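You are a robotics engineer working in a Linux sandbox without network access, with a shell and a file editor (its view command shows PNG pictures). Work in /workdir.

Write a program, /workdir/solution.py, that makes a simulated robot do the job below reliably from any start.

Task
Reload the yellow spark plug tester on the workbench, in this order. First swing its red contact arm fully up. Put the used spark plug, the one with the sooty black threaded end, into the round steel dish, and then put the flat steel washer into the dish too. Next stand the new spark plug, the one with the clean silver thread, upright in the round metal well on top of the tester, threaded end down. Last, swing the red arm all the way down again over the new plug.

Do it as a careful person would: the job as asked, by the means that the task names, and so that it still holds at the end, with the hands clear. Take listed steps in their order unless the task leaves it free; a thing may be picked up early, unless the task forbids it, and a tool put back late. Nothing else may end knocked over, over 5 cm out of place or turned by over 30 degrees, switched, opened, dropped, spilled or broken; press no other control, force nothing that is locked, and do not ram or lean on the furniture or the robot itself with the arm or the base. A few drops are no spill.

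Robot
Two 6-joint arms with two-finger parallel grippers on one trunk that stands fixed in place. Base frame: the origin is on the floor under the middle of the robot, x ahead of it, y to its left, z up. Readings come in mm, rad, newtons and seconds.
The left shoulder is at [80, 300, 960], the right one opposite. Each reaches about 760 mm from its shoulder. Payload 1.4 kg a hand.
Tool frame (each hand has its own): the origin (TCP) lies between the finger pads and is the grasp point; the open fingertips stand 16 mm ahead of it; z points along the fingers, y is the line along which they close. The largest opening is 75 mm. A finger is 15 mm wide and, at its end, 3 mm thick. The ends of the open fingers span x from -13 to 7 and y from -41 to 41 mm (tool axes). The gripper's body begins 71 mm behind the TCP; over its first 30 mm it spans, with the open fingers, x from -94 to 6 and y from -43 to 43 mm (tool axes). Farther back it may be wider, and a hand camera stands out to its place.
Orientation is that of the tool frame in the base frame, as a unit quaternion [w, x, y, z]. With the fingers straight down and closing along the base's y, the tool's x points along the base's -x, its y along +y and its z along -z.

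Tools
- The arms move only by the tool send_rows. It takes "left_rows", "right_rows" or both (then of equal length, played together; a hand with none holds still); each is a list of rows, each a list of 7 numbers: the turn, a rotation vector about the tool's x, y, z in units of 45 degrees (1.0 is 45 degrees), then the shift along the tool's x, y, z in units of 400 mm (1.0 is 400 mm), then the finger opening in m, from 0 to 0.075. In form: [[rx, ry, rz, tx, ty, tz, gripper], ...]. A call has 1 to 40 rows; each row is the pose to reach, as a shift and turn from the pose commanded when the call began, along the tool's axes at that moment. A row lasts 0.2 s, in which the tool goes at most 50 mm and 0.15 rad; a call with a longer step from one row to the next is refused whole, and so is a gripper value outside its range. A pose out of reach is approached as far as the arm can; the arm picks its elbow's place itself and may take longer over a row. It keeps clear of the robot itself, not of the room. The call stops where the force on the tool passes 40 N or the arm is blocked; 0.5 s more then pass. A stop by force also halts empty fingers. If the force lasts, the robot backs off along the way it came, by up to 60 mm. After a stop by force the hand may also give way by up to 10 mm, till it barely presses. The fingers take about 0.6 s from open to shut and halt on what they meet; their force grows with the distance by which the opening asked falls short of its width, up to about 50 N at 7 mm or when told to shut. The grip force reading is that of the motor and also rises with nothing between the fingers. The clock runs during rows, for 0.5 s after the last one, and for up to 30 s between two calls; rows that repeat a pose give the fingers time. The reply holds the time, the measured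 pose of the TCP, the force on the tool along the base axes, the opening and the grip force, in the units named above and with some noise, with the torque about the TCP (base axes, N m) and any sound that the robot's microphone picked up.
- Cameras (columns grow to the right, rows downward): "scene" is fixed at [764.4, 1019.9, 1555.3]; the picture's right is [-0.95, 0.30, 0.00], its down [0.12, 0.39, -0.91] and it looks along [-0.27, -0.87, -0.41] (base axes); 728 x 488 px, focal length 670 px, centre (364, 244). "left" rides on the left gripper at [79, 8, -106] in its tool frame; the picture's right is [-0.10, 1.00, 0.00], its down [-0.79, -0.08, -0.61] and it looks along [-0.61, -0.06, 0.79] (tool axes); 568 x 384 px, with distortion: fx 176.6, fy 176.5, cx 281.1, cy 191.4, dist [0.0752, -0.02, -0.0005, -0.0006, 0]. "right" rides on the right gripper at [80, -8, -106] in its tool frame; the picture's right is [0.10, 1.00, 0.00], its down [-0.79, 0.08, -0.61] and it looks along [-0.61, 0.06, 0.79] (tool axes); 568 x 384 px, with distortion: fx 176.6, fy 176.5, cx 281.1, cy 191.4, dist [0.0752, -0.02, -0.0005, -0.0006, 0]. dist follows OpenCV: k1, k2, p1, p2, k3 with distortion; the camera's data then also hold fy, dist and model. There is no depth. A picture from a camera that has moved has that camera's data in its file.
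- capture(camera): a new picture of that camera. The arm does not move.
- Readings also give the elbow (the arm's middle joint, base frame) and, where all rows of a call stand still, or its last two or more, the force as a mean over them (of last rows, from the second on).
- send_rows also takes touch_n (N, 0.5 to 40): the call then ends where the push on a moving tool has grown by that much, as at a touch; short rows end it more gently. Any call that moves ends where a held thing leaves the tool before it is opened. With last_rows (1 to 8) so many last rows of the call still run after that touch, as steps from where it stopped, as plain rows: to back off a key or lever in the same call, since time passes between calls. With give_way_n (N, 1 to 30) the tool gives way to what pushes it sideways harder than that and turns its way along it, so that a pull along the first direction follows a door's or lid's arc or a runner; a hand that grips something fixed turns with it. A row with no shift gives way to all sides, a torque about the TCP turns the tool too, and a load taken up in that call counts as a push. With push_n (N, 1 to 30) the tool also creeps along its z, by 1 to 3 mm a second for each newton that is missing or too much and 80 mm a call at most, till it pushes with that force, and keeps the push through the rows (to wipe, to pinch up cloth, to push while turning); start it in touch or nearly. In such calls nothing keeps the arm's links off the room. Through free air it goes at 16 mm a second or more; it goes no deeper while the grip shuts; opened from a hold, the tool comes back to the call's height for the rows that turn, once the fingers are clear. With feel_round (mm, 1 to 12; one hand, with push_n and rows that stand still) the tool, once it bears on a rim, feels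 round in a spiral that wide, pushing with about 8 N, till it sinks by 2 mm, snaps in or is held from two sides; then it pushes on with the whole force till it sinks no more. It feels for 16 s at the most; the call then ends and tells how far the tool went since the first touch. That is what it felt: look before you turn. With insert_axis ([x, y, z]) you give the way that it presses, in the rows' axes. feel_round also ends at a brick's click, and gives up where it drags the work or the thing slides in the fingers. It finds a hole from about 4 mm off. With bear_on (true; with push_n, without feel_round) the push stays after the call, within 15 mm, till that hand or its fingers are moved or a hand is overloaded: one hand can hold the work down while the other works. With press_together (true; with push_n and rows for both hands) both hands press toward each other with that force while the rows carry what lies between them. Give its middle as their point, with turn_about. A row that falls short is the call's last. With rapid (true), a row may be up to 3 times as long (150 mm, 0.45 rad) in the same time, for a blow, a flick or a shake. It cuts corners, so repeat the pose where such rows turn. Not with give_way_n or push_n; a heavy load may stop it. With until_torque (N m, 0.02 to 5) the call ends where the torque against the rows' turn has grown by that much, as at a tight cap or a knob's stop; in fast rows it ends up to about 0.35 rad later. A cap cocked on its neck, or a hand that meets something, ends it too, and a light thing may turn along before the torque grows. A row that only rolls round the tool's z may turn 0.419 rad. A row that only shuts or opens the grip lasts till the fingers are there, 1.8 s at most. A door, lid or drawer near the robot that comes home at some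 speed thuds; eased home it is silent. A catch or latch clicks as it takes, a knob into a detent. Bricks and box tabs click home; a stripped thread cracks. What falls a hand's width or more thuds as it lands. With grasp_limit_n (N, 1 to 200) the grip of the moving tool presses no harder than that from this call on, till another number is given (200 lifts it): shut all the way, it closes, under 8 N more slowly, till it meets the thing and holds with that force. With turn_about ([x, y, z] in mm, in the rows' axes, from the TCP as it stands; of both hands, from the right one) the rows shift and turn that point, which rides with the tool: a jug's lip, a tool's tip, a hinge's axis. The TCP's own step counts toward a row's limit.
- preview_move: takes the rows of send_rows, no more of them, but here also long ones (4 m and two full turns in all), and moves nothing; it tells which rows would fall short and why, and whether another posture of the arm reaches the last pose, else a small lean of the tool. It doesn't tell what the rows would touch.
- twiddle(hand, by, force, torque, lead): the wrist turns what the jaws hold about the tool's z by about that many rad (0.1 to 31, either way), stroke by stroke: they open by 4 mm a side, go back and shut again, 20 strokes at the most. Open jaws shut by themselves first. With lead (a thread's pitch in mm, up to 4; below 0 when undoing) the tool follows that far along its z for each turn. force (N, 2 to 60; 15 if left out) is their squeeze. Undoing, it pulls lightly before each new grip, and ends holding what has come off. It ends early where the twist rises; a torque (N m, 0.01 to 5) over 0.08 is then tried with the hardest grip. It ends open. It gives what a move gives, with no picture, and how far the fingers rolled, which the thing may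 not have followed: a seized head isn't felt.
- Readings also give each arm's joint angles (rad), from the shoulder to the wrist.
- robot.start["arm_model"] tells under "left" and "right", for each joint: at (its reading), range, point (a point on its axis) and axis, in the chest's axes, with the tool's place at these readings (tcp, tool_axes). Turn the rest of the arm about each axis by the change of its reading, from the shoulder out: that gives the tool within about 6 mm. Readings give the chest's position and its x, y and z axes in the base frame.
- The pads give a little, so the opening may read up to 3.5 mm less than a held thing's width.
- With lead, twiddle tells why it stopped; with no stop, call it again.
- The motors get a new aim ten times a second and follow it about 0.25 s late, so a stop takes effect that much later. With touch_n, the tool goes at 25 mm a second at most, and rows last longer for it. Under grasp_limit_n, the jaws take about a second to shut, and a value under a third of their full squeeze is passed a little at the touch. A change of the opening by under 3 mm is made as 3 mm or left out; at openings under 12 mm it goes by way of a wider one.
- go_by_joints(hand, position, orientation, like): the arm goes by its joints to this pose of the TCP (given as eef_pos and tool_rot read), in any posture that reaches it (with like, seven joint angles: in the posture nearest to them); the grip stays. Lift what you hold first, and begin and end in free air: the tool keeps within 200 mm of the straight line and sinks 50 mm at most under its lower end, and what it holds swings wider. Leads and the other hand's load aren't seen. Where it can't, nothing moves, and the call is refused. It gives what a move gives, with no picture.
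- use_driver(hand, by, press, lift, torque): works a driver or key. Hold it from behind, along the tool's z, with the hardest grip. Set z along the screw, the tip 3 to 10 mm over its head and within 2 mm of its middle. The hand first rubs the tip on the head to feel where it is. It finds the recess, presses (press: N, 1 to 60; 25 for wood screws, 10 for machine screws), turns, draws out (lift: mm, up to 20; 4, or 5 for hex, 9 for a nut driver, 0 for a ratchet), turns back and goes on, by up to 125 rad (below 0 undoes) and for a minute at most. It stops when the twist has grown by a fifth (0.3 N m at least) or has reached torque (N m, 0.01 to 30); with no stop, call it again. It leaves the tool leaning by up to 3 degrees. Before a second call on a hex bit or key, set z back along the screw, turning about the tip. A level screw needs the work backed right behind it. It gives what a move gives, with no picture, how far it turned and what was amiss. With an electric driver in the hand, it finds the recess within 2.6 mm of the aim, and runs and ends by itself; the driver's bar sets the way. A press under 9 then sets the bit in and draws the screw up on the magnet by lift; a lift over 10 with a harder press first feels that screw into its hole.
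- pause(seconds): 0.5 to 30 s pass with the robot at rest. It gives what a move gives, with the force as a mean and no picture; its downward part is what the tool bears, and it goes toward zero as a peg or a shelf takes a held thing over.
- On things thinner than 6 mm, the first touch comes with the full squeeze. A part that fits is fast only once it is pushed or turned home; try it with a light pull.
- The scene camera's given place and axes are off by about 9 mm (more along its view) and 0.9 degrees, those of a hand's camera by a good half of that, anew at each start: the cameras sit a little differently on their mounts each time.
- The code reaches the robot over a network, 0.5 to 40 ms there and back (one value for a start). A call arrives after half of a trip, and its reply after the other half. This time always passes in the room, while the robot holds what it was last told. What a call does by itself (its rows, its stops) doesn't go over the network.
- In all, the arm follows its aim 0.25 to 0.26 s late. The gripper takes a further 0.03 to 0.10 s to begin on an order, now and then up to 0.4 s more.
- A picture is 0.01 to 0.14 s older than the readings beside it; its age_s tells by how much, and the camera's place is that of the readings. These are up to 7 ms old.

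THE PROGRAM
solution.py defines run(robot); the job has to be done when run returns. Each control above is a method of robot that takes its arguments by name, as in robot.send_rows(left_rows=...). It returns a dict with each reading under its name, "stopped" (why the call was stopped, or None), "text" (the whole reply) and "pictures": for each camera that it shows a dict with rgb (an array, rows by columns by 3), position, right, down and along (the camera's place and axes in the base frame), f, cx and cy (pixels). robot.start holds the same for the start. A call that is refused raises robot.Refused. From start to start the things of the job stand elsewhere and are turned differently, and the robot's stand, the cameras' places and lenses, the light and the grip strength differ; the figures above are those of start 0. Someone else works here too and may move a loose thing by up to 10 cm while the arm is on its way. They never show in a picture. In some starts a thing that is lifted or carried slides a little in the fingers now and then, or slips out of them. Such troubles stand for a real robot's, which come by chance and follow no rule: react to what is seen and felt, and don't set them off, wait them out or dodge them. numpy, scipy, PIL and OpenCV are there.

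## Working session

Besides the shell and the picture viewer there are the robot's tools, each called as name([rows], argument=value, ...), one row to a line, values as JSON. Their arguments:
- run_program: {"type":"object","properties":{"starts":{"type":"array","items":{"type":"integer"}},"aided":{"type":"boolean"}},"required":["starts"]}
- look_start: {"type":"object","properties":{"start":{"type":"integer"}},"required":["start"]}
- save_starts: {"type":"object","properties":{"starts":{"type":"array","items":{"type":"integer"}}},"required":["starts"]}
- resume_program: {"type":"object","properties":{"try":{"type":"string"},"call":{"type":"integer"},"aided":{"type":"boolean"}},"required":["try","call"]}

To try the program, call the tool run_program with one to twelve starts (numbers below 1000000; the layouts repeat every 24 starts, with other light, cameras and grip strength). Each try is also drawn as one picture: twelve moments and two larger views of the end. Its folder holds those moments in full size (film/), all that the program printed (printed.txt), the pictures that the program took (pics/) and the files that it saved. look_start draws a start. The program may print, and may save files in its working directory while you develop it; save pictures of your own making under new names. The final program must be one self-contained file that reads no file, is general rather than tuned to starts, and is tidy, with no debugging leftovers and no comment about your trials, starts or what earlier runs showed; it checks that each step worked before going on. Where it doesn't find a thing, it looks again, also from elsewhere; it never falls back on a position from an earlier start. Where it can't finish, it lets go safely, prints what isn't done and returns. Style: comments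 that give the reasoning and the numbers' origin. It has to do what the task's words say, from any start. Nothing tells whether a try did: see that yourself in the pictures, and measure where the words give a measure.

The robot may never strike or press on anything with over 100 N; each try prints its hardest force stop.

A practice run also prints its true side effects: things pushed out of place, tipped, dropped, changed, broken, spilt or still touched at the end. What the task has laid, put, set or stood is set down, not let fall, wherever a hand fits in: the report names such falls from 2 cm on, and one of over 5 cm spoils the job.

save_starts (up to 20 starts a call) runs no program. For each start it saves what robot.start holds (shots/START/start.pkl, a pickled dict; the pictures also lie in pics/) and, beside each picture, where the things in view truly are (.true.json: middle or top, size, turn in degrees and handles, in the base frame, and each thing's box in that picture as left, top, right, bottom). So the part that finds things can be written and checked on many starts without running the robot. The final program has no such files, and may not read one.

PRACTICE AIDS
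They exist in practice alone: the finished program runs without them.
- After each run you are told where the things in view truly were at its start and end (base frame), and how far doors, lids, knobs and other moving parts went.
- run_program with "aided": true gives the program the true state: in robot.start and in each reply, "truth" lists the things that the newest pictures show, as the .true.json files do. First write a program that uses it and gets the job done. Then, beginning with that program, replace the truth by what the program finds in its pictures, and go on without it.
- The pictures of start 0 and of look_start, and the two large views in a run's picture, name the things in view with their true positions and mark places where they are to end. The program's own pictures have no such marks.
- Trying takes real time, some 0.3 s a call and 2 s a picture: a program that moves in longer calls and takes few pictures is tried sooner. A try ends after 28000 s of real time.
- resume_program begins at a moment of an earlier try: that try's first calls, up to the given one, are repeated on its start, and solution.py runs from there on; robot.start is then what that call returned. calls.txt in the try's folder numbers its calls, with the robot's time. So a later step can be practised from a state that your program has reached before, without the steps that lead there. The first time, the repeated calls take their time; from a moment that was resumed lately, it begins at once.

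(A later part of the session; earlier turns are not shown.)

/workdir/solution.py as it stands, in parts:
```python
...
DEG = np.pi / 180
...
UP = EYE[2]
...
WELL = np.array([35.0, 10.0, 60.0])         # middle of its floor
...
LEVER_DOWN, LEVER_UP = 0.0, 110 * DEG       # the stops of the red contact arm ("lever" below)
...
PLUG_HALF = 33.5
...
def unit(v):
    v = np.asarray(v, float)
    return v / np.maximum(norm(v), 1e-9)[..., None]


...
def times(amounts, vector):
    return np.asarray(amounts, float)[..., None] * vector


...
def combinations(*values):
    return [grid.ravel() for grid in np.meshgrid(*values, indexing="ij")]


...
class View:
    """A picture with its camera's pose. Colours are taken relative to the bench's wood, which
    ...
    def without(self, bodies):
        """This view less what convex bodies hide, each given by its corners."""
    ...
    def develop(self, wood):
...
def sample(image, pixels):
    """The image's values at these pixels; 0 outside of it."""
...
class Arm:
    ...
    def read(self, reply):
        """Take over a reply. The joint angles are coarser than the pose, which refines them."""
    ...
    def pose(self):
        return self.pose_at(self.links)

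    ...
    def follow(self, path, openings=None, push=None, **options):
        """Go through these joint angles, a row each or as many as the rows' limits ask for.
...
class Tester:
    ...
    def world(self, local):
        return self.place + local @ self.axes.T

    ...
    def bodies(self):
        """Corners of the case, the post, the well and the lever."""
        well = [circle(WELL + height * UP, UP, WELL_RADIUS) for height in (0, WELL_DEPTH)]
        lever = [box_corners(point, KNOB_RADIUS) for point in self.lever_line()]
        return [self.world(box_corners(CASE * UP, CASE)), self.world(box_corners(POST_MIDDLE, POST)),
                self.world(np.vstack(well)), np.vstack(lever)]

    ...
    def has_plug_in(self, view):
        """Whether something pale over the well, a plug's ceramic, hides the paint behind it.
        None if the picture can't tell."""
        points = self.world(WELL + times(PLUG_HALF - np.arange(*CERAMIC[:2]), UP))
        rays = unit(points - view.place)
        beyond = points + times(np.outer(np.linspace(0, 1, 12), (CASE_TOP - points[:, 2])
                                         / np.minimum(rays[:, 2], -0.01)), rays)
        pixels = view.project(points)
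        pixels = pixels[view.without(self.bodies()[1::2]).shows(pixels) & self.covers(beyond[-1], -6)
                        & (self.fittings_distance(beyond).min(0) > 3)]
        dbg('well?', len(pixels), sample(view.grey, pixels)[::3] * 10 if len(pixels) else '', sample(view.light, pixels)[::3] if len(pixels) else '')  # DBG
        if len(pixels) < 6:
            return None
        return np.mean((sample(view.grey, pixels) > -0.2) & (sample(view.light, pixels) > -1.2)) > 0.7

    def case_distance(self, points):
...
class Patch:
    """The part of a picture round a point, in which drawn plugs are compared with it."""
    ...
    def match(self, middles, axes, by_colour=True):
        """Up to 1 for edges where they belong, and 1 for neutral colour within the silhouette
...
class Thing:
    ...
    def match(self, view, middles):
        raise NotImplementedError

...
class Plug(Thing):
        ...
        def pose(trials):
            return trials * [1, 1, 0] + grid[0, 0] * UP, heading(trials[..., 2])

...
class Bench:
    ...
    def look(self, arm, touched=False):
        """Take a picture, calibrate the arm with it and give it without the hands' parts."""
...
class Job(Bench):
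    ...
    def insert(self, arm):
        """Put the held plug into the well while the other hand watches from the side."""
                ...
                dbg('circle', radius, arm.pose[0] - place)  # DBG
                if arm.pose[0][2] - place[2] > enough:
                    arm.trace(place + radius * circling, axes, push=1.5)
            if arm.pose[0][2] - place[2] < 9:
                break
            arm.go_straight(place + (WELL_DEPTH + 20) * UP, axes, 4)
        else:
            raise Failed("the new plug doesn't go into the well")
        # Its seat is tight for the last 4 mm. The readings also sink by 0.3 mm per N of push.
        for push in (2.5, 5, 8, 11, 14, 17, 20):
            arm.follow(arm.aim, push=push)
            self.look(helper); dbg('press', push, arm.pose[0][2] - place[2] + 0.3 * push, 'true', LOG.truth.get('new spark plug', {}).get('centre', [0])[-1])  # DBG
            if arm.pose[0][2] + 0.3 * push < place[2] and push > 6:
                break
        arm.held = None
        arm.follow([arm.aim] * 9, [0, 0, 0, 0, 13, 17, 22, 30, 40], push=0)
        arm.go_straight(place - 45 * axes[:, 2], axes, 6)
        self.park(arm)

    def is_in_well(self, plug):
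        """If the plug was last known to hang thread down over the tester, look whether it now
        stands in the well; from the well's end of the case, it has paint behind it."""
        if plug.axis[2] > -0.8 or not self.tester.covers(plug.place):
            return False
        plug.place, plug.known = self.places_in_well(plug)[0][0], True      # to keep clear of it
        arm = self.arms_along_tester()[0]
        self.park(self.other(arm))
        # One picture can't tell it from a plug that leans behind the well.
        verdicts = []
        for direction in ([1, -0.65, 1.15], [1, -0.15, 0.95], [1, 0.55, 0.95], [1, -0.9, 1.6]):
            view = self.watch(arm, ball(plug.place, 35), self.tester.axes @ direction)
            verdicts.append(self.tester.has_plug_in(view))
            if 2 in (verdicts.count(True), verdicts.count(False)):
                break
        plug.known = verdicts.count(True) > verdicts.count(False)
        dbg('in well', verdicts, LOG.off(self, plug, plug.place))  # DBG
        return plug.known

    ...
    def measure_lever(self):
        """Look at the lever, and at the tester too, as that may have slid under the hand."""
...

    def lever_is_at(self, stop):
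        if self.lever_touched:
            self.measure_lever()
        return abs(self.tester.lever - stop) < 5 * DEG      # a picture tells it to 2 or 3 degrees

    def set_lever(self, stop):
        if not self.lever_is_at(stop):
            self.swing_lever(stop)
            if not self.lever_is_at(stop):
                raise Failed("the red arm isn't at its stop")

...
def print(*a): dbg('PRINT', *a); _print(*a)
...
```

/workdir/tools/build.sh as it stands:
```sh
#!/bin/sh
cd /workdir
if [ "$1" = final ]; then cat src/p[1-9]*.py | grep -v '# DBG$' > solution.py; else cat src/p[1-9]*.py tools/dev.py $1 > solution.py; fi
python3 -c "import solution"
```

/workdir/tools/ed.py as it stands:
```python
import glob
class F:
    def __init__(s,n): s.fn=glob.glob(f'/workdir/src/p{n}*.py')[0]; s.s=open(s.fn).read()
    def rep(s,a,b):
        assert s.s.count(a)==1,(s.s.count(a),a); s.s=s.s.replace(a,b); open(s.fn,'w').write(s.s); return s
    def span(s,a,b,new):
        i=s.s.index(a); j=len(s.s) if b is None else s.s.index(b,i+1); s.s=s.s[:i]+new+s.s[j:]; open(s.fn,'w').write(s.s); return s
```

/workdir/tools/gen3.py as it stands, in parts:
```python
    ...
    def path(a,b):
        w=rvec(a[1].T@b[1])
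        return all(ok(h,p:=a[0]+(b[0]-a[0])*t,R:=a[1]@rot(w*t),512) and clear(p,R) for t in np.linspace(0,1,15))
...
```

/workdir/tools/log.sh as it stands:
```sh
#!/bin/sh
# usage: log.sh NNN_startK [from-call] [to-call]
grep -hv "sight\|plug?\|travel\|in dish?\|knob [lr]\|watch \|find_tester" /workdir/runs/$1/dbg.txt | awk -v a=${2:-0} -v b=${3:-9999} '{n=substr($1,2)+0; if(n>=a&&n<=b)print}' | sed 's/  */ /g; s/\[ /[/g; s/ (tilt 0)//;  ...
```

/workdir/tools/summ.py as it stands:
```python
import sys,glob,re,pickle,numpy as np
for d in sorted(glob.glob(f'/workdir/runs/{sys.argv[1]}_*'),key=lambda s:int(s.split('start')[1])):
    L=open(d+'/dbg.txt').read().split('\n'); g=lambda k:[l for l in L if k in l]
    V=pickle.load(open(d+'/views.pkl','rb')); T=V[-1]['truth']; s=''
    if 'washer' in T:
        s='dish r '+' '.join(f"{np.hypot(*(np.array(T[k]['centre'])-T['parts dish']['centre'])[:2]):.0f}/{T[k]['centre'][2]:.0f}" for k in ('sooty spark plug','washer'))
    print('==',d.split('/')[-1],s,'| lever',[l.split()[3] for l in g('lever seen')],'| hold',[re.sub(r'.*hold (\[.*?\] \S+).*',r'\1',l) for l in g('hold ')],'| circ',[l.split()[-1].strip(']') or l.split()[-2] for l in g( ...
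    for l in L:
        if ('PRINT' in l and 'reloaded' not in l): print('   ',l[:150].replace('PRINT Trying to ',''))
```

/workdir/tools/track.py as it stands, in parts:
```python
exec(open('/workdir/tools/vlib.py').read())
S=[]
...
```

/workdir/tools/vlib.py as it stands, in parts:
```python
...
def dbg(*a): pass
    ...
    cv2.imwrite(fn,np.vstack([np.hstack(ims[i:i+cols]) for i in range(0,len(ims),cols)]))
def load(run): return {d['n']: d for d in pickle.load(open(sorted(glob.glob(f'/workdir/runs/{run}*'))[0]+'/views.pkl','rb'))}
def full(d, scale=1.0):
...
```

run_program(starts=[31,36,37,38], aided=true)

```text
start 31: the program ran to its end; ended at 382 s after 171 calls; force stops 0; side effects: none; picture: runs/027_start31/film.png
truly, at the start (base frame, mm): tester contact arm middle [621.0, -15.0, 1035.0], turned to -4.0 degrees (shut 0.0, open 110.0); sooty spark plug middle [621.0, 40.0, 970.0], turned -180.0 degrees; parts dish middle [568.0, -285.0, 921.0], turned -106.0 degrees; washer middle [526.0, -108.0, 901.0], turned -147.0 degrees; new spark plug middle [646.0, 200.0, 910.0], turned 90.0 degrees; tester well top [621.0, -15.0, 959.0], turned 150.0 degrees; cleaner start key middle [684.0, 395.0, 944.0], slid to -0.0 (shut 0.0, open 2.0); test key middle [648.0, 50.0, 960.0], slid to -0.0 (shut 0.0, open 2.0); spark plug tester middle [630.0, 20.0, 968.0], turned -120.0 degrees; ultrasonic cleaner middle [773.0, 450.0, 975.0], turned -90.0 degrees; sanding block middle [590.0, 670.0, 915.0], turned -100.0 degrees; right workbench drawer middle [697.0, -29.0, 778.0], slid to 0.0 (shut 0.0, open 415.0); cleaner lid middle [769.0, 450.0, 1054.0], turned to -0.0 degrees (shut 0.0, open 105.0); bench grinder wheels middle [810.0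, -360.0, 1025.0], turned to 0.0 degrees (shut 0.0, open 180.0)
truly, at the end (base frame, mm): tester contact arm middle [620.0, -15.0, 1037.0], turned to -1.0 degrees (shut 0.0, open 110.0); sooty spark plug middle [552.0, -312.0, 924.0], turned 92.0 degrees; parts dish middle [568.0, -285.0, 921.0], turned -106.0 degrees; new spark plug middle [621.0, -16.0, 994.0], turned 84.0 degrees; tester well top [620.0, -15.0, 959.0], turned 150.0 degrees; cleaner start key middle [684.0, 395.0, 944.0], slid to -0.0 (shut 0.0, open 2.0); bench grinder switch middle [735.0, -360.0, 928.0], turned to -7.0 degrees (shut -7.0, open 7.0)
truly, parts that move: tester contact arm turns from 0 (shut) to 110 (open) degrees: -4 at the start, -4 to 110 on the way, -1 at the end; cleaner start key slides from 0 (shut) to 2 (open) mm: -0 at the start, -0 to -0 on the way, -0 at the end; test key slides from 0 (shut) to 2 (open) mm: -0 at the start, -0 to -0 on the way, -0 at the end; right workbench drawer slides from 0 (shut) to 415 (open) mm: 0 at the start, 0 to 0 on the way, 0 at the end; cleaner lid turns from 0 (shut) to 105 (open) degrees: -0 at the start, -0 to -0 on the way, -0 at the end; bench grinder wheels turns from 0 (shut) to 180 (open) degrees: 0 at the start, 0 to 0 on the way, 0 at the end; bench grinder switch turns from -7 (shut) to 7 (open) degrees: -7 at the start, -7 to -7 on the way, -7 at the end
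Trying to stand the new plug in the well: the new plug isn't where it was.
The tester is reloaded.

start 36: the program ran to its end; ended at 352 s after 162 calls; force stops 0; side effects: none; picture: runs/027_start36/film.png
truly, at the start (base frame, mm): tester contact arm middle [571.0, 35.0, 1035.0], turned to -4.0 degrees (shut 0.0, open 110.0); sooty spark plug middle [571.0, 90.0, 970.0], turned -180.0 degrees; parts dish middle [542.0, -137.0, 921.0], turned 1.0 degrees; washer middle [490.0, -50.0, 901.0], turned -180.0 degrees; new spark plug middle [596.0, 250.0, 910.0], turned 90.0 degrees; tester well top [571.0, 35.0, 959.0], turned 150.0 degrees; cleaner start key middle [634.0, 445.0, 944.0], slid to -0.0 (shut 0.0, open 2.0); bench grinder switch middle [685.0, -310.0, 928.0], turned to -7.0 degrees (shut -7.0, open 7.0); test key middle [598.0, 100.0, 960.0], slid to -0.0 (shut 0.0, open 2.0); spark plug tester middle [580.0, 70.0, 968.0], turned -120.0 degrees; bench grinder wheels middle [760.0, -310.0, 1025.0], turned to 0.0 degrees (shut 0.0, open 180.0); ultrasonic cleaner middle [723.0, 500.0, 975.0], turned -90.0 degrees; right workbench drawer middle [647.0, 21.0, 778.0], slid to 0.0 (shut 0.0, open 415.0); cleaner lid middle [719.0, 500.0, 1054.0], turned to -0.0 degrees (shut 0.0, open 105.0); oil measuring cup middle [800.0, 130.0, 943.0], turned 180.0 degrees; sanding block middle [540.0, 720.0, 915.0], turned -100.0 degrees
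truly, at the end (base frame, mm): tester contact arm middle [573.0, 34.0, 1036.0], turned to -2.2 degrees (shut 0.0, open 110.0); sooty spark plug middle [526.0, -166.0, 924.0], turned 96.0 degrees; parts dish middle [542.0, -137.0, 921.0], turned 1.0 degrees; washer middle [514.0, -116.0, 915.0], turned -171.0 degrees; new spark plug middle [574.0, 33.0, 993.0], turned 87.0 degrees; tester well top [573.0, 33.0, 959.0], turned 151.0 degrees; bench grinder switch middle [685.0, -310.0, 928.0], turned to -7.0 degrees (shut -7.0, open 7.0); cleaner start key middle [634.0, 445.0, 944.0], slid to -0.0 (shut 0.0, open 2.0); test key middle [598.0, 99.0, 960.0], slid to -0.0 (shut 0.0, open 2.0); spark plug tester middle [581.0, 69.0, 968.0], turned -119.0 degrees; bench grinder wheels middle [760.0, -310.0, 1025.0], turned to 0.0 degrees (shut 0.0, open 180.0); cleaner lid middle [719.0, 500.0, 1054.0], turned to -0.0 degrees (shut 0.0, open 105.0)
truly, parts that move: tester contact arm turns from 0 (shut) to 110 (open) degrees: -4 at the start, -4 to 110 on the way, -2.2 at the end; cleaner start key slides from 0 (shut) to 2 (open) mm: -0 at the start, -0 to -0 on the way, -0 at the end; bench grinder switch turns from -7 (shut) to 7 (open) degrees: -7 at the start, -7 to -7 on the way, -7 at the end; test key slides from 0 (shut) to 2 (open) mm: -0 at the start, -0 to -0 on the way, -0 at the end; bench grinder wheels turns from 0 (shut) to 180 (open) degrees: 0 at the start, 0 to 0 on the way, 0 at the end; right workbench drawer slides from 0 (shut) to 415 (open) mm: 0 at the start, 0 to 0 on the way, 0 at the end; cleaner lid turns from 0 (shut) to 105 (open) degrees: -0 at the start, -0 to -0 on the way, -0 at the end
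The tester is reloaded.

start 37: the program ran to its end; ended at 462 s after 222 calls; force stops 0; side effects: none; picture: runs/027_start37/film.png
truly, at the start (base frame, mm): tester contact arm middle [571.0, -15.0, 1035.0], turned to -4.0 degrees (shut 0.0, open 110.0); sooty spark plug middle [571.0, 40.0, 970.0], turned -180.0 degrees; parts dish middle [610.0, -305.0, 921.0], turned -8.0 degrees; washer middle [616.0, -97.0, 901.0], turned 60.0 degrees; new spark plug middle [596.0, 200.0, 910.0], turned 90.0 degrees; tester well top [571.0, -15.0, 959.0], turned 150.0 degrees; cleaner start key middle [634.0, 395.0, 944.0], slid to -0.0 (shut 0.0, open 2.0); bench grinder switch middle [685.0, -360.0, 928.0], turned to -7.0 degrees (shut -7.0, open 7.0); test key middle [598.0, 50.0, 960.0], slid to -0.0 (shut 0.0, open 2.0); spark plug tester middle [580.0, 20.0, 968.0], turned -120.0 degrees; ultrasonic cleaner middle [723.0, 450.0, 975.0], turned -90.0 degrees; right workbench drawer middle [647.0, -29.0, 778.0], slid to 0.0 (shut 0.0, open 415.0); cleaner lid middle [719.0, 450.0, 1054.0], turned to -0.0 degrees (shut 0.0, open 105.0); bench grinder wheels middle [760.0, -360.0, 1025.0], turned to 0.0 degrees (shut 0.0, open 180.0); sanding block middle [540.0, 670.0, 915.0], turned -100.0 degrees
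truly, at the end (base frame, mm): tester contact arm middle [572.0, -16.0, 1036.0], turned to -2.1 degrees (shut 0.0, open 110.0); sooty spark plug middle [598.0, -327.0, 924.0], turned 90.0 degrees; parts dish middle [610.0, -305.0, 921.0], turned -8.0 degrees; washer middle [582.0, -282.0, 915.0], turned 36.0 degrees; new spark plug middle [572.0, -16.0, 993.0], turned 93.0 degrees; tester well top [572.0, -16.0, 959.0], turned 150.0 degrees; cleaner start key middle [634.0, 395.0, 944.0], slid to -0.0 (shut 0.0, open 2.0); bench grinder switch middle [685.0, -360.0, 928.0], turned to -7.0 degrees (shut -7.0, open 7.0); test key middle [598.0, 50.0, 960.0], slid to -0.0 (shut 0.0, open 2.0); bench grinder wheels middle [760.0, -360.0, 1025.0], turned to 0.0 degrees (shut 0.0, open 180.0); spark plug tester middle [581.0, 20.0, 968.0], turned -120.0 degrees; cleaner lid middle [719.0, 450.0, 1054.0], turned to -0.0 degrees (shut 0.0, open 105.0); ultrasonic cleaner middle [723.0, 450.0, 975.0], turned -90.0 degrees
truly, parts that move: tester contact arm turns from 0 (shut) to 110 (open) degrees: -4 at the start, -4 to 110 on the way, -2.1 at the end; cleaner start key slides from 0 (shut) to 2 (open) mm: -0 at the start, -0 to -0 on the way, -0 at the end; bench grinder switch turns from -7 (shut) to 7 (open) degrees: -7 at the start, -7 to -7 on the way, -7 at the end; test key slides from 0 (shut) to 2 (open) mm: -0 at the start, -0 to -0 on the way, -0 at the end; right workbench drawer slides from 0 (shut) to 415 (open) mm: 0 at the start, 0 to 0 on the way, 0 at the end; cleaner lid turns from 0 (shut) to 105 (open) degrees: -0 at the start, -0 to -0 on the way, -0 at the end; bench grinder wheels turns from 0 (shut) to 180 (open) degrees: 0 at the start, 0 to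 0 on the way, 0 at the end
Trying to stand the new plug in the well: the new plug slipped out of the fingers.
Trying to stand the new plug in the well: the new plug slipped out of the fingers.
The tester is reloaded.

start 38: the program ran to its end; ended at 347 s after 165 calls; force stops 0; side effects: none; picture: runs/027_start38/film.png
truly, at the start (base frame, mm): tester contact arm middle [571.0, 35.0, 1035.0], turned to -4.0 degrees (shut 0.0, open 110.0); sooty spark plug middle [571.0, 90.0, 970.0], turned -180.0 degrees; parts dish middle [584.0, -192.0, 921.0], turned 40.0 degrees; washer middle [462.0, 45.0, 901.0], turned 38.0 degrees; new spark plug middle [596.0, 250.0, 910.0], turned 90.0 degrees; tester well top [571.0, 35.0, 959.0], turned 150.0 degrees; cleaner start key middle [634.0, 445.0, 944.0], slid to -0.0 (shut 0.0, open 2.0); bench grinder switch middle [685.0, -310.0, 928.0], turned to -7.0 degrees (shut -7.0, open 7.0); test key middle [598.0, 100.0, 960.0], slid to -0.0 (shut 0.0, open 2.0); spark plug tester middle [580.0, 70.0, 968.0], turned -120.0 degrees; bench grinder wheels middle [760.0, -310.0, 1025.0], turned to 0.0 degrees (shut 0.0, open 180.0); ultrasonic cleaner middle [723.0, 500.0, 975.0], turned -90.0 degrees; right workbench drawer middle [647.0, 21.0, 778.0], slid to 0.0 (shut 0.0, open 415.0); cleaner lid middle [719.0, 500.0, 1054.0], turned to -0.0 degrees (shut 0.0, open 105.0); oil measuring cup middle [800.0, 130.0, 943.0], turned 180.0 degrees
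truly, at the end (base frame, mm): tester contact arm middle [571.0, 35.0, 1036.0], turned to -2.1 degrees (shut 0.0, open 110.0); sooty spark plug middle [569.0, -220.0, 924.0], turned 93.0 degrees; parts dish middle [584.0, -192.0, 921.0], turned 41.0 degrees; new spark plug middle [572.0, 35.0, 994.0], turned 76.0 degrees; tester well top [571.0, 35.0, 959.0], turned 150.0 degrees; cleaner start key middle [634.0, 445.0, 944.0], slid to -0.0 (shut 0.0, open 2.0); test key middle [597.0, 100.0, 960.0], slid to -0.0 (shut 0.0, open 2.0); spark plug tester middle [580.0, 70.0, 968.0], turned -120.0 degrees; bench grinder switch middle [685.0, -310.0, 928.0], turned to -7.0 degrees (shut -7.0, open 7.0); cleaner lid middle [719.0, 500.0, 1054.0], turned to -0.0 degrees (shut 0.0, open 105.0); bench grinder wheels middle [760.0, -310.0, 1025.0], turned to 0.0 degrees (shut 0.0, open 180.0); ultrasonic cleaner middle [723.0, 500.0, 975.0], turned -90.0 degrees
truly, parts that move: tester contact arm turns from 0 (shut) to 110 (open) degrees: -4 at the start, -4 to 110 on the way, -2.1 at the end; cleaner start key slides from 0 (shut) to 2 (open) mm: -0 at the start, -0 to -0 on the way, -0 at the end; bench grinder switch turns from -7 (shut) to 7 (open) degrees: -7 at the start, -7 to -7 on the way, -7 at the end; test key slides from 0 (shut) to 2 (open) mm: -0 at the start, -0 to -0 on the way, -0 at the end; bench grinder wheels turns from 0 (shut) to 180 (open) degrees: 0 at the start, 0 to 0 on the way, 0 at the end; right workbench drawer slides from 0 (shut) to 415 (open) mm: 0 at the start, 0 to 0 on the way, 0 at the end; cleaner lid turns from 0 (shut) to 105 (open) degrees: -0 at the start, -0 to -0 on the way, -0 at the end
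Trying to put the washer into the dish: the washer isn't where it was.
The tester is reloaded.
```

```bash
cd /workdir && python3 tools/summ.py 027 | cut -c1-330; for s in 31 36 37 38; do grep -hE "  fall|let go" runs/027_start$s/dbg.txt | head -4 | tr '\n' ';'; grep -h "in well" runs/027_start$s/dbg.txt; done; grep -E " down |swung|SOUND" runs/027_start31/dbg.txt | tail -7
```

```text
== 027_start31 dish r 31/924 36/915 | lever ['112.69', '-1.00'] | hold ['[ 1.2 -3. -0.4] 0.45', '[-0.9 1.8 0.7] 0.45'] | circ ['5.2', '3.9', '3.9'] | press 2.50:4.0/98 5:3.0/98 8:2.3/98 11:-0.1/97 | lev ['7.50']
    [81] stand the new plug in the well: the new plug isn't where it was.
== 027_start36 dish r 33/924 35/915 | lever ['110.55', '-1.72'] | hold ['[-0.6 0. 0. ] 0.47', '[-0.9 0.2 0.2] 0.42'] | circ ['7.9', '3.6', '3.6'] | press 2.50:3.8/98 5:3.5/98 8:3.5/97 11:0.8/96 14:-1.8/94 | lev ['10.00']
== 027_start37 dish r 25/924 36/915 | lever ['109.11', '-2.25'] | hold ['[-1. 0. 0.] 0.43', '[-1.1 -0.2 0.4] 0.43'] | circ ['8.5', '2.7', '2.7'] | press 2.50:3.0/97 5:3.0/97 8:2.7/97 11:1.3/96 14:-1.1/94 | lev ['10.00']
    [124] stand the new plug in the well: the new plug slipped out of the fingers.
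    [138] stand the new plug in the well: the new plug slipped out of the fingers.
== 027_start38 dish r 32/924 32/915 | lever ['114.21', '-1.53'] | hold ['[-1.5 -0.4 1.3] 0.32', '[-0.8 -0.4 0.2] 0.38'] | circ ['5.6', '4.3', '4.3'] | press 2.50:4.6/98 5:1.6/94 8:1.0/94 11:0.6/94 14:0.7/94 17:0.6/94 20:-6.2/94 | lev ['3.00']
    [59] put the washer into the dish: the washer isn't where it was.
[43]   fall 0.00 top 1044.98;[51] let go at 5.57;[66]   fall 0.00 top 958.40;[74] let go at 0.91;[153] in well [None, np.True_, np.True_] [-0.8 -0.3 -3.5] (tilt 1)
[43]   fall 0.00 top 1028.49;[53] let go at 6.38;[68]   fall 0.00 top 992.44;[76] let go at 1.18;[143] in well [None, np.True_, np.True_] [-1.3 -0.4 -0.5] (tilt 1)
[43]   fall 0.00 top 1047.57;[53] let go at 9.57;[79]   fall 0.00 top 958.40;[87] let go at 1.99;[203] in well [None, np.True_, np.True_] [ 0.2  0.7 -0.5] (tilt 0)
[43]   fall 0.00 top 1062.99;[53] let go at 6.33;[70]   fall 0.00 top 960.95;[78] let go at 1.55;[149] in well [np.True_, np.True_] [-0.9  0.7 -0.5] (tilt 0)
[121]   down 1.40 0.26 -0.10 [-0.4 -0.2]
[162]   down 1.50 6.83 0.66 [-1.4 -0.1]
[163]   down 3.00 0.66 -0.60 [-1.9 -0. ]
[164]   down 5.00 -0.60 -1.71 [-1.9 0.1]
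[165] SOUND heard: thud
[165]   down 7.50 -1.71 -7.75 [-3.5 1. ]
[165] swung 13.80 [-3.5 1. -9.7]
```

```bash
cd /workdir && grep -v '# DBG$' src/p2_view.py
```

```text
# ---- Pictures ----------------------------------------------------------------------------------
YELLOW, DARK = 0, 1     # layers of View.contrast


class View:
    """A picture with its camera's pose. Colours are taken relative to the bench's wood, which
    cancels the light and the camera's colour cast."""

    def __init__(self, picture, place, axes):
        self.rgb = np.asarray(picture["rgb"], np.float32)
        self.focal = np.array([picture["f"], picture.get("fy", picture["f"])])
        self.centre = np.array([picture["cx"], picture["cy"]]) - 0.5     # to pixel middles
        self.lens = np.array(picture.get("dist", np.zeros(5)), float)[:4]
        self.place, self.axes = place, axes
        self.unhidden = np.ones(self.rgb.shape[:2], np.uint8)

    def project(self, points, place=None, axes=None):
        local = (points - (self.place if place is None else place)) @ (
            self.axes if axes is None else axes)
        flat = local[..., :2] / np.maximum(local[..., 2:], 1e-3)
        # The lens's polynomial folds back beyond the picture's corners, so it is held there.
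        x, y = np.clip(flat[..., 0], -2, 2), np.clip(flat[..., 1], -2, 2)
        r2 = np.minimum(x * x + y * y, 4.3)
        k1, k2, p1, p2 = self.lens
        skew = np.stack([2 * p1 * x * y + p2 * (r2 + 2 * x * x),
                         2 * p2 * x * y + p1 * (r2 + 2 * y * y)], -1)
        return self.centre + self.focal * (times(1 + k1 * r2 + k2 * r2 * r2, flat) + skew)

    def pixel_size(self, point):
        return norm(point - self.place) / self.focal[0]

    def without(self, bodies):
        """This view less what convex bodies hide, each given by its corners."""
        view = copy.copy(self)
        view.unhidden = self.unhidden.copy()
        for corners in bodies:
            if ((corners - self.place) @ self.axes[:, 2]).min() > 0:
                hull = cv2.convexHull(self.project(corners).round().astype(np.int32))
                cv2.fillConvexPoly(view.unhidden, hull, 0)
                cv2.polylines(view.unhidden, [hull], True, 0, 3)
        return view

    def shows(self, pixels):
        return (sample(self.unhidden, pixels) > 0) & self.in_frame(pixels)

    def in_frame(self, pixels, margin=4):
        return ((pixels > margin) & (pixels < np.array(self.rgb.shape[1::-1]) - margin)).all(-1)

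    def wood_colour(self, known):
        """Median colour of the bench within the arms' reach, most of which is bare. Once the
        colour is roughly known, only what resembles it counts."""
        pixels = self.project(level_grid((600, 0), (100, 330), 8, BENCH))
        colours = sample(self.rgb, pixels)[self.shows(pixels)] + 0.5
        warmth = np.log(colours[:, 0] / colours[:, 2])
        if known is None:
            return np.median(colours[warmth < 1.1], axis=0)     # the yellow paint has 1.5
        alike = ((np.abs(warmth - np.log(known[0] / known[2])) < 0.16)
                 & (np.abs(np.log(colours[:, 1] / known[1])) < 0.5))
        return np.median(colours[alike], axis=0) if alike.sum() > 200 else known

    def develop(self, wood):
        red, green, blue = cv2.split(cv2.GaussianBlur(self.rgb / wood, (0, 0), 0.6))
        self.contrast = np.dstack([red - blue, -red])
        self.light = np.log((red + green + blue) / 3 + 0.05)
        # Greyness is 0 for wood, also in knots and shadows, 0.18 for steel and ceramic and -0.5
        # for the tester's paint. Redness is 0.1 for that paint and 0.5 for the lever.
        self.grey = (blue - red) / (blue + red + 0.04)
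        self.red = (red - green) / (red + green + 0.1)
        self.neutral = np.clip(self.grey / 0.11 - 0.2, 0, 1)


def sample(image, pixels):
    """The image's values at these pixels; 0 outside of it."""
    flat = np.clip(pixels.reshape(-1, 2), -9, 9999).astype(np.float32)
    rows = np.pad(flat, ((0, -len(flat) % 1024), (0, 0))).reshape(-1, 1024, 2)
    values = cv2.remap(image, rows, None, cv2.INTER_LINEAR)
    return values.reshape((-1,) + image.shape[2:])[:len(flat)].reshape(
        pixels.shape[:-1] + image.shape[2:])


class Outline:
    """Points on a body's edges, each with the edge's direction, the way out of the body and
    the contrast layer that falls on that way."""

    def __init__(self):
        self.points, self.along, self.out = (np.zeros((0, 3)) for _ in range(3))
        self.layer = np.zeros(0, int)

    def add_line(self, a, b, count, out, layer):
        a, b = np.asarray(a, float), np.asarray(b, float)
        self.points = np.r_[self.points, a + times((np.arange(count) + 0.5) / count, b - a)]
        self.along = np.r_[self.along, np.tile(unit(b - a), (count, 1))]
        self.out = np.r_[self.out, np.tile(out, (count, 1))]
        self.layer = np.r_[self.layer, [layer] * count]

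    def add_box(self, middle, half, rounding, eye, counts, layer):
        """The silhouette of a box with rounded edges; counts are the points per x, y, z edge."""
        inner = EYE * (half - rounding)
        for i in np.flatnonzero(counts):
            for one, other in zip(*combinations([1, -1], [1, -1])):
                u, v = one * inner[i - 1], other * inner[i - 2]
                for out in grazing(middle + u + v, EYE[i], rounding, eye):
                    if out @ u >= 0 and out @ v >= 0:
                        on = middle + u + v + rounding * out
                        self.add_line(on - inner[i], on + inner[i], counts[i], out, layer)

    def moved(self, place, axes):
        self.points = place + self.points @ axes.T
        self.along, self.out = self.along @ axes.T, self.out @ axes.T
        return self

    def drawn(self, view, place=None, axes=None):
        """Pixels of the points and the outward normals of their edges in the picture."""
        pixels, along, out = view.project(
            np.stack([self.points, self.points + self.along, self.points + self.out]), place, axes)
        normals = unit(along - pixels)[:, ::-1] * [1, -1]
        return pixels, times(np.sign(((out - pixels) * normals).sum(1)), normals)


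def grazing(point, axis, radius, eye):
    """The two normals of a cylinder at which the eye's rays graze it."""
    towards = eye - point - axis * ((eye - point) @ axis)
    cosine = min(radius / max(norm(towards), 1e-6), 0.99)
    side = np.sqrt(1 - cosine ** 2) * np.cross(axis, unit(towards))
    return cosine * unit(towards) + side, cosine * unit(towards) - side


def find_edges(view, pixels, normals, layer, reach):
    """Offset (px) along each normal to the steepest fall of its layer, and the size of that."""
    steps = np.arange(-reach - 1.5, reach + 1.6, 0.5)
    lines = pixels[:, None] + steps[:, None] * normals[:, None]
    each = np.arange(len(pixels))
    across = (normals[:, ::-1] * [1, -1])[:, None]
    profile = sum(sample(view.contrast, lines + k * across)[each, :, layer] for k in (-1, 0, 1))
    fall, steps = (profile[:, :-4] - profile[:, 4:]) / 3, steps[3:-3]
    before, here, after = fall[:, :-2], fall[:, 1:-1], fall[:, 2:]
    peaks = here * (here >= before) * (here >= after) * np.exp(-0.5 * (steps / reach) ** 2)
    best = peaks.argmax(1)
    before, here, after = before[each, best], here[each, best], after[each, best]
    between = np.clip((after - before) / np.maximum(2 * here - before - after, 1e-6), -1, 1)
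    return steps[best] + between / 4, here


def pose_change(place, axes, from_place, from_axes):
    """Shift and turn (6 numbers, in the outer frame) that lead from one pose to another."""
    return np.concatenate([place - from_place, turn_vector(axes @ flip(from_axes))], -1)


def search_camera(view, outline, place, axes, span, rolls):
    """Coarse camera pose: of a grid, span mm each way, the one with most contrast on the edges."""
    smooth = cv2.GaussianBlur(view.contrast, (0, 0), 2)
    slopes = [cv2.Sobel(smooth, -1, *order) / 8 for order in ((1, 0), (0, 1))]
    normals = outline.drawn(view, place, axes)[1]
    ahead = unit(outline.points.mean(0) - place)
    side = unit(np.cross(ahead, UP))
    a, b, c = combinations(np.linspace(-1, 1, 23), np.linspace(-1, 1, 23), [-0.4, 0, 0.4])
    places = place + span * (times(a, side) + times(b, np.cross(ahead, side)) + times(c, ahead))
    each = np.arange(len(normals))
    found = []
    for rolled in turn(times(rolls, ahead)) @ axes:
        pixels = view.project(outline.points, places[:, None], rolled)
        fall = -sum(sample(slope, pixels)[:, each, outline.layer] * normals[:, k]
                    for k, slope in enumerate(slopes))
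        scores = np.clip(fall, 0, 0.06).sum(1)
        found.append((scores.max(), places[scores.argmax()], rolled))
    return max(found, key=lambda f: f[0])[1:]


def fit_camera(view, outline_from, guess, prior, spread, usable):
    """Refine a camera pose so that an outline lies on the picture's edges. prior is the pose
    expected, spread its covariance. Gives the pose, what the edges alone tell about it (matrix
    and vector of the normal equations) and the number and share of the points that fit."""
    place, axes = guess
    firmness = np.linalg.inv(spread)
    for reach in (6, 4, 3, 2, 2, 2):
        outline = outline_from(place)
        pixels, normals = outline.drawn(view, place, axes)
        offsets, falls = find_edges(view, pixels, normals, outline.layer, reach)
        offsets += np.where(outline.layer == YELLOW, 0.19, -0.08)   # blur shifts the edges so
        counted = usable(pixels)
        nudged = [view.project(outline.points, place + 1e-4 * e, axes) for e in EYE]
        nudged += [view.project(outline.points, place, turn(1e-4 * e) @ axes) for e in EYE]
        slopes = ((np.array(nudged) - pixels) * normals).sum(-1) * counted / 1e-4
        pull, step = firmness @ pose_change(place, axes, *prior), np.zeros(6)
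        for _ in range(4):
            misses = (offsets - step @ slopes) / (0.3 * reach)
            weights = counted * np.clip((falls - 0.06) / 0.12, 0, 1) / (1 + misses ** 2) ** 2
            # Edges scatter by 0.15 px, but neighbours err alike, so each counts as 0.5 px.
            weighted = slopes * weights / 0.5 ** 2
            matrix, vector = weighted @ slopes.T, weighted @ offsets
            step = np.linalg.solve(matrix + firmness, vector - pull)
        place, axes = place + step[:3], turn(step[3:]) @ axes
    fitting = weights.sum()
    return (place, axes, matrix, vector - matrix @ step), fitting, fitting / max(counted.sum(), 1)


def finger_outline(opening):
    """The fingers' edges that the hand's camera sees against the background."""
    outline = Outline()
    for side in (1, -1):
        outer = np.c_[6 + 0.0045 * (16 - FINGER_Z), side * (opening / 2 + FINGER_THICK), FINGER_Z]
        x, z = PAD[3:].T
        back = np.c_[x, side * (opening / 2 + 0.46 - 0.049 * z), z]     # the pads toe in a little
        for edge, out in ((outer, side), (back, -side)):
            for a, b in zip(edge, edge[1:]):
                outline.add_line(a, b, 3, out * EYE[1], DARK)
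        tip = np.array([6, side * (opening / 2 + 1), 15.5])
        outline.add_line(tip - 0.1 * EYE[1], tip + 0.1 * EYE[1], 3, unit([1, 0, 1]), DARK)
    return outline


def hand_shadows(opening):
    """Corners of convex bodies that cover the gripper in its own camera's picture."""
    half = opening / 2
    bodies = [[(x, y, z) for x in (-94, 8) for y in (-46, 46) for z in (-58, -100)],
              [(x, y, z) for x in (-60, -12) for y in (-32, 32) for z in (-90, -150)]]
    stations = [(16, -3, 2.7), (-12, -31, 7.7), (-42, -62, 21), (-64, -94, 27)]  # z, back, thick
    for side in (1, -1):
        for pair in zip(stations, stations[1:]):
            bodies.append([(x, side * y, z) for z, back, thick in pair
                           for x, y in ((6.5, half), (6.5, half + thick), (back, half))])
    return [np.array(body, float) for body in bodies]


def hand_spheres(opening):
    """Spheres (x, y, z, radius) that stand for the hand when its way is planned."""
    half = opening / 2
    finger = [(5, 1.4, 14.8, 1.5), (4, 2.3, 6, 2.5), (3, 3.3, -4, 3.5), (2, 5, -15, 5),     # front
              (0, 8, -28, 8), (-3, 14, -47, 13), (-45, 14, -52, 12),
              (-1.5, 1.4, 14.8, 1.5), (-11, 2.8, 5, 3), (-21, 4, -5, 4.5), (-29, 6, -17, 7),  # back
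              (-41, 9, -29, 10), (-60, 14, -43, 13), (-84, 15, -56, 13)]
    spheres = [(x, side * (half + y), z, r) for x, y, z, r in finger for side in (1, -1)]
    spheres += [(x, y, -72, 14) for x in (-83, -44, -5) for y in (-33, 0, 33)]      # body
    spheres += [(-44, 0, -105, 31), (-44, 0, -140, 31), (-44, 0, -180, 40), (-105, 0, -166, 40)]
    spheres += [(25, 0, -119, 10), (55, 0, -117, 12), (85, 0, -114, 22)]            # camera
    return np.array(spheres, float)
```

```bash
cd /workdir && for r in 019 020 021 022 023 024 025 026; do python3 tools/summ.py $r 2>/dev/null | grep '^==' | sed -E 's/^== (\S+).*\| press (.*)\| lev.*/\1 \2/' | cut -c1-170; done; tools/log.sh 027_start38 130 146 | cut -c1-110
```

```text
019_start0  
019_start7  
019_start10  
019_start11 2.50:4.2/98 5:3.9/98 8:2.9/97 11:-1.4/94 
019_start12  
019_start13 2.50:3.7/98 5:2.3/96 8:-0.1/94 
019_start14  
019_start15 2.50:3.7/97 5:3.2/97 8:3.1/97 11:1.3/97 14:0.5/96 17:-2.9/94 
022_start13  
023_start0 2.50:3.5/98 5:3.3/98 8:2.1/97 11:-2.2/94 
023_start16 2.50:4.8/98 5:4.3/98 8:0.7/94 11:-0.9/94 
023_start18 2.50:-6.3/92 5:-6.7/92 8:-7.6/92 
023_start19 2.50:3.8/98 5:2.8/97 8:-0.8/94 
023_start23 2.50:4.1/98 5:3.7/98 8:-0.2/94 
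024_start10 2.50:3.2/98 5:2.5/98 8:-2.2/94 
024_start18 2.50:3.4/98 5:3.0/98 8:2.2/98 11:-3.6/94 
025_start20 2.50:4.4/98 5:4.1/98 8:2.6/97 11:-1.6/94 
025_start21 2.50:4.6/98 5:4.1/98 8:3.0/97 11:1.9/97 14:0.9/97 17:-2.7/94 
026_start17 2.50:3.2/96 5:2.2/95 8:0.4/94 11:-0.4/94 
026_start22 2.50:3.2/97 5:2.7/97 8:1.7/97 11:-1.5/95 
[130] press 2.50 4.66 true 998.00
[132] press 5 1.68 true 994.00
[134] press 8 1.05 true 994.00
[136] press 11 0.62 true 994.00
[138] press 14 0.74 true 994.00
[140] press 17 0.67 true 994.00
[142] press 20 -6.23 true 994.00
```

```bash
cd /workdir && sed -n 1,30p tools/vlib.py | cut -c1-200; cat > tools/seat.py <<'E'
import sys,glob,re; sys.path.insert(0,'/workdir'); sys.path.insert(0,'/workdir/tools')
from vlib import *
from solution import *
import pickle
for d in sorted(glob.glob('/workdir/runs/0[12]*')):
    try: L=[l for l in open(d+'/dbg.txt') if '] press ' in l and 'true' in l]
    except: continue
    if not L or int(d.split('/')[-1][:3])<19: continue
    V={v['n']:v for v in pickle.load(open(d+'/views.pkl','rb'))}
    o=[]
    for l in L:
        v=V.get(int(l[1:l.index(']')]))
        t=Tester(*v['tester']); t.lever=LEVER_UP
        view=View(v['pic'],v['place'],v['axes']); view.develop(v['wood']); view.unhidden=v['unhidden']
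        view=view.without(t.bodies()[2:3])
        seat=t.world(WELL+PLUG_HALF*UP)
        a,h=combinations([-1.5,-.75,0,.75,1.5],np.arange(-4,9,.5))
        M=seat+times(h,UP)+times(a,unit(np.cross(seat-view.place,UP)))
        s=Patch(view,seat).match(M,np.broadcast_to(-UP,M.shape),by_colour=False)
        o.append(f"{l.split()[-1][2:3]}:{h[s.argmax()]:.1f}")
    print(d.split('/')[-1],f'{s.max():.2f}',' '.join(o))
E
python3 tools/seat.py
```

```text
import sys,pickle,json,glob,time
exec(''.join(open(f).read() for f in sorted(glob.glob('/workdir/src/p[1-9]*.py'))))
np.set_printoptions(precision=1, suppress=True, linewidth=200)
def dbg(*a): pass
def mk(d):
    v=View(d['pic'],d['place'],d['axes']); v.unhidden=d['unhidden'].copy(); v.develop(d['wood']); return v
def crop(v,p,half=45,out=130,layers=('rgb','neutral','light'),draw=None):
    c=v.project(np.array(p,float)); h=half/v.pixel_size(np.array(p,float))*1.15
    xs=np.linspace(-h,h,out); px=np.stack(np.meshgrid(c[0]+xs,c[1]+xs),-1); r=[]
    for l in layers:
        im=sample(getattr(v,l),px)
        if l=='light': im=(im+2)/2.6
        if l!='rgb': im=np.dstack([im*255]*3); im[...,0]=np.where(v.shows(px),im[...,0],120)
        im=np.clip(im,0,255).astype(np.uint8)[...,::-1].copy()
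        if draw is not None and l==layers[0]:
            for q in (v.project(draw)-c+h)/(2*h)*(out-1): cv2.circle(im,(int(round(q[0])),int(round(q[1]))),0,(0,255,0),-1)
        r.append(im)
    return np.hstack(r)
def sheet(ims,cols,fn='view/a.png'):
    while len(ims)%cols: ims.append(ims[0]*0)
    cv2.imwrite(fn,np.vstack([np.hstack(ims[i:i+cols]) for i in range(0,len(ims),cols)]))
def load(run): return {d['n']: d for d in pickle.load(open(sorted(glob.glob(f'/workdir/runs/{run}*'))[0]+'/views.pkl','rb'))}
def full(d, scale=1.0):
    im=np.ascontiguousarray(np.asarray(d['pic']['rgb'])[...,::-1]); im=np.clip(im*(150/d['wood'][0]),0,255).astype(np.uint8)
    cs=cv2.findContours(1-d['unhidden'],cv2.RETR_LIST,cv2.CHAIN_APPROX_SIMPLE)[0]; cv2.drawContours(im,cs,-1,(255,255,0),1)
    im=np.ascontiguousarray(im[::-1,::-1]); cv2.putText(im,f"{d['n']} {d['hand']}",(5,20),0,0.6,(0,255,0),2)
    return cv2.resize(im,None,fx=scale,fy=scale,interpolation=cv2.INTER_AREA)
019_start11 0.52 8:4.5 8:4.5 7:2.5 4:-1.0
019_start13 0.53 8:3.0 6:0.0 4:-1.5
019_start15 0.39 7:2.0 7:1.5 7:0.5 7:-0.5 6:-0.5 4:-3.5
023_start0 0.40 8:1.5 8:2.0 7:0.0 4:-3.5
023_start16 0.41 8:3.5 8:3.5 4:2.0 4:0.0
023_start18 0.21 2:-4.0 2:-4.0 2:-4.0
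023_start19 0.49 8:1.5 7:1.0 4:0.5
023_start23 0.44 8:3.5 8:3.5 4:1.0
024_start10 0.37 8:2.5 8:2.0 4:-2.0
024_start18 0.48 8:5.5 8:5.5 8:4.5 4:0.5
025_start20 0.33 8:1.0 8:1.0 7:1.0 4:0.5
025_start21 0.22 8:1.0 8:-0.5 7:-1.5 7:-3.5 7:0.0 4:-4.0
026_start17 0.34 6:1.0 5:0.0 4:-2.0 4:0.0
026_start22 0.46 7:3.5 7:3.5 7:2.5 5:1.0
027_start31 0.30 8:2.0 8:2.0 8:4.5 7:2.0
027_start36 0.37 8:3.0 8:3.0 7:4.5 6:2.5 4:-0.5
027_start37 0.35 7:3.0 7:3.0 7:3.0 6:2.5 4:-0.5
027_start38 0.20 8:5.5 4:2.0 4:2.0 4:1.0 4:1.0 4:1.0 4:0.5
```

```bash
cd /workdir && cat > /tmp/e.py <<'E'
exec(open('/workdir/tools/ed.py').read())
f=F(7)
f.span("        # Its seat is tight for the last 4 mm.","        arm.follow([arm.aim] * 9",'''        # Its seat is tight for the last 4 mm. The readings also sink by 0.3 mm per N of push and
        # may be 3 mm off, so a harder push follows the first one that seems to have done it.
        arm.held, heights = None, []
        for push in (5, 8, 11, 14, 17, 20):
            arm.follow(arm.aim, push=push)
            heights.append(arm.pose[0][2] + 0.3 * push - place[2])
            self.look(helper); dbg('press', push, heights[-1], 'true', LOG.truth.get('new spark plug', {}).get('centre', [0])[-1])  # DBG
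            if len(heights) > 1 and max(heights[-2:]) < 0:
                break
''')
f.span("    def lever_is_at(","    def set_lever(",'''    def lever_is_at(self, stop):
        """Pictures tell the lever's angle to 3 degrees when it is up and to 1 when it is down.
        There it rests 2 degrees below level if the plug is home, and higher if not."""
        if self.lever_touched:
            self.measure_lever()
        return abs(self.tester.lever - stop) < (5 if stop == LEVER_UP else 1) * DEG

''')
f.rep("([1, -0.65, 1.15], [1, -0.15, 0.95], [1, 0.55, 0.95], [1, -0.9, 1.6])","([1, -0.55, 1], [1, -0.05, 0.95], [1, 0.55, 0.95], [1, -0.9, 1.6])")
E
python3 /tmp/e.py; grep -hE "well\?|watch" runs/027_start3[167]/dbg.txt | cut -c1-100 | grep -B1 -E "well" | grep -v '^--' | paste - - | sed -E 's/unseen//' | cut -c1-140; sh tools/build.sh final; awk 'length>100{print FILENAME": "FNR": "length}' solution.py; wc -l solution.py
```

```text
[147] watch right d 181.48 way [-0.8 -0.4 0.5]  0	[149] well? 0  
[149] watch right d 140.00 way [-0.4 -0.7 0.6]  0	[151] well? 8 [1.2 1.4 1.2] [-0.6 -0.5 -0.6]
[151] watch right d 140.00 way [-0.2 -0.8 0.5]  0	[153] well? 6 [1.2 0.8] [-0.8 -0.9]
[137] watch right d 169.46 way [-0.8 -0.4 0.5]  0	[139] well? 3 [1.5] [0.]
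[139] watch right d 140.00 way [-0.5 -0.6 0.6]  0	[141] well? 13 [1.3 1.3 1.3 1.2 1.2] [-0.4 -0.4 -0.4 -0.4 -0.5]
[141] watch right d 140.00 way [-0.1 -0.8 0.6]  0	[143] well? 14 [1. 0.7 0.8 1.1 0.8] [-0.8 -0.8 -0.9 -1. -1. ]
[197] watch right d 163.78 way [-0.8 -0.3 0.5]  0	[199] well? 1 [1.5] [0.2]
[199] watch right d 140.96 way [-0.4 -0.6 0.7]  0	[201] well? 9 [1.2 1.2 1.1] [-0.2 -0.2 -0.3]
[201] watch right d 151.91 way [-0. -0.8 0.7]  0	[203] well? 11 [0.8 0.9 0.7 0.6] [-0.8 -0.8 -0.9 -1. ]
solution.py: 661: 101
solution.py: 689: 101
solution.py: 693: 102
solution.py: 1370: 102
solution.py: 1445: 102
solution.py: 1500: 102
solution.py: 1613: 101
solution.py: 1658: 104
solution.py: 1685: 104
solution.py: 1841: 103
solution.py: 1918: 101
1971 solution.py
```

```bash
cd /workdir && cat > /tmp/e.py <<'E'
exec(open('/workdir/tools/ed.py').read())
F(7).rep("([1, -0.55, 1], [1, -0.05, 0.95], [1, 0.55, 0.95], [1, -0.9, 1.6])","([1, -0.2, 0.95], [1, 0.55, 0.95], [1, -0.55, 1.3], [1, -0.9, 1.6])")
F(4).rep("""        return np.mean((sample(view.grey, pixels) > -0.2) & (sample(view.light, pixels) > -1.2)) > 0.7
""","""        pale = (sample(view.grey, pixels) > -0.2) & (sample(view.light, pixels) > -1.5)
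        return pale.mean() > 0.7
""")
E
python3 /tmp/e.py; sh tools/build.sh final; awk 'length>100{print FNR": "$0; getline; print "      "$0}' solution.py
```

```text
661:         return [self.world(box_corners(CASE * UP, CASE)), self.world(box_corners(POST_MIDDLE, POST)),
                      self.world(np.vstack(well)), np.vstack(lever)]
689:         pixels = pixels[view.without(self.bodies()[1::2]).shows(pixels) & self.covers(beyond[-1], -6)
                              & (self.fittings_distance(beyond).min(0) > 3)]
1371:             costs = (np.maximum(25 - room, 0) ** 2).mean(1) + norm(np.diff(places, axis=1)).sum(1) / 8
                  if arm.held:    # should it slip, it is to land on the bench, not in front of it
1446:         opened = places + times(np.maximum(floor + tip_depth(turns, opening) - places[..., 2], 0), UP)
              room = np.minimum(joint_room(arm.joints_for(places, turns)),
1501:             other.distance(points) for other in self.things if other.known and other is not thing], 0)
              costs = (np.maximum(70 - room, 0) / 20) ** 2 + norm(points - thing.place) / 150
1614:         thread's end, 40 mm from the grip, is set on its place, and the grip swings down round it."""
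              tilts = np.linspace(np.arcsin(min((gap + 6) / 40, 1)), 0, 12)
1659:             axes = tool_axes(*self.random.uniform([aside - 1, 0, -2], [aside + 1, 1.1, 2], (1500, 3)).T)
                  places = self.standing_on(touches[..., 2], touches - axes @ SHUT_TIPS, axes, 0)
1686:         room = self.distance(rims + np.linspace(0, shifts, 20)[:, :, None], (thing, *self.arms)).min(-1)
              stays_up = (self.tester.covers(ends, -20) if self.tester.covers(thing.place)
1842:         best = (np.minimum(room, 0.09) - 0.03 * np.abs(up - down) - 0.06 * np.abs(down - 1.1)).argmax()
              return places[best], axes[best], room[best]
1919:         no pose lays it flat; then the nearest grip that works stands in, and one end lands first."""
              thing = arm.held
```

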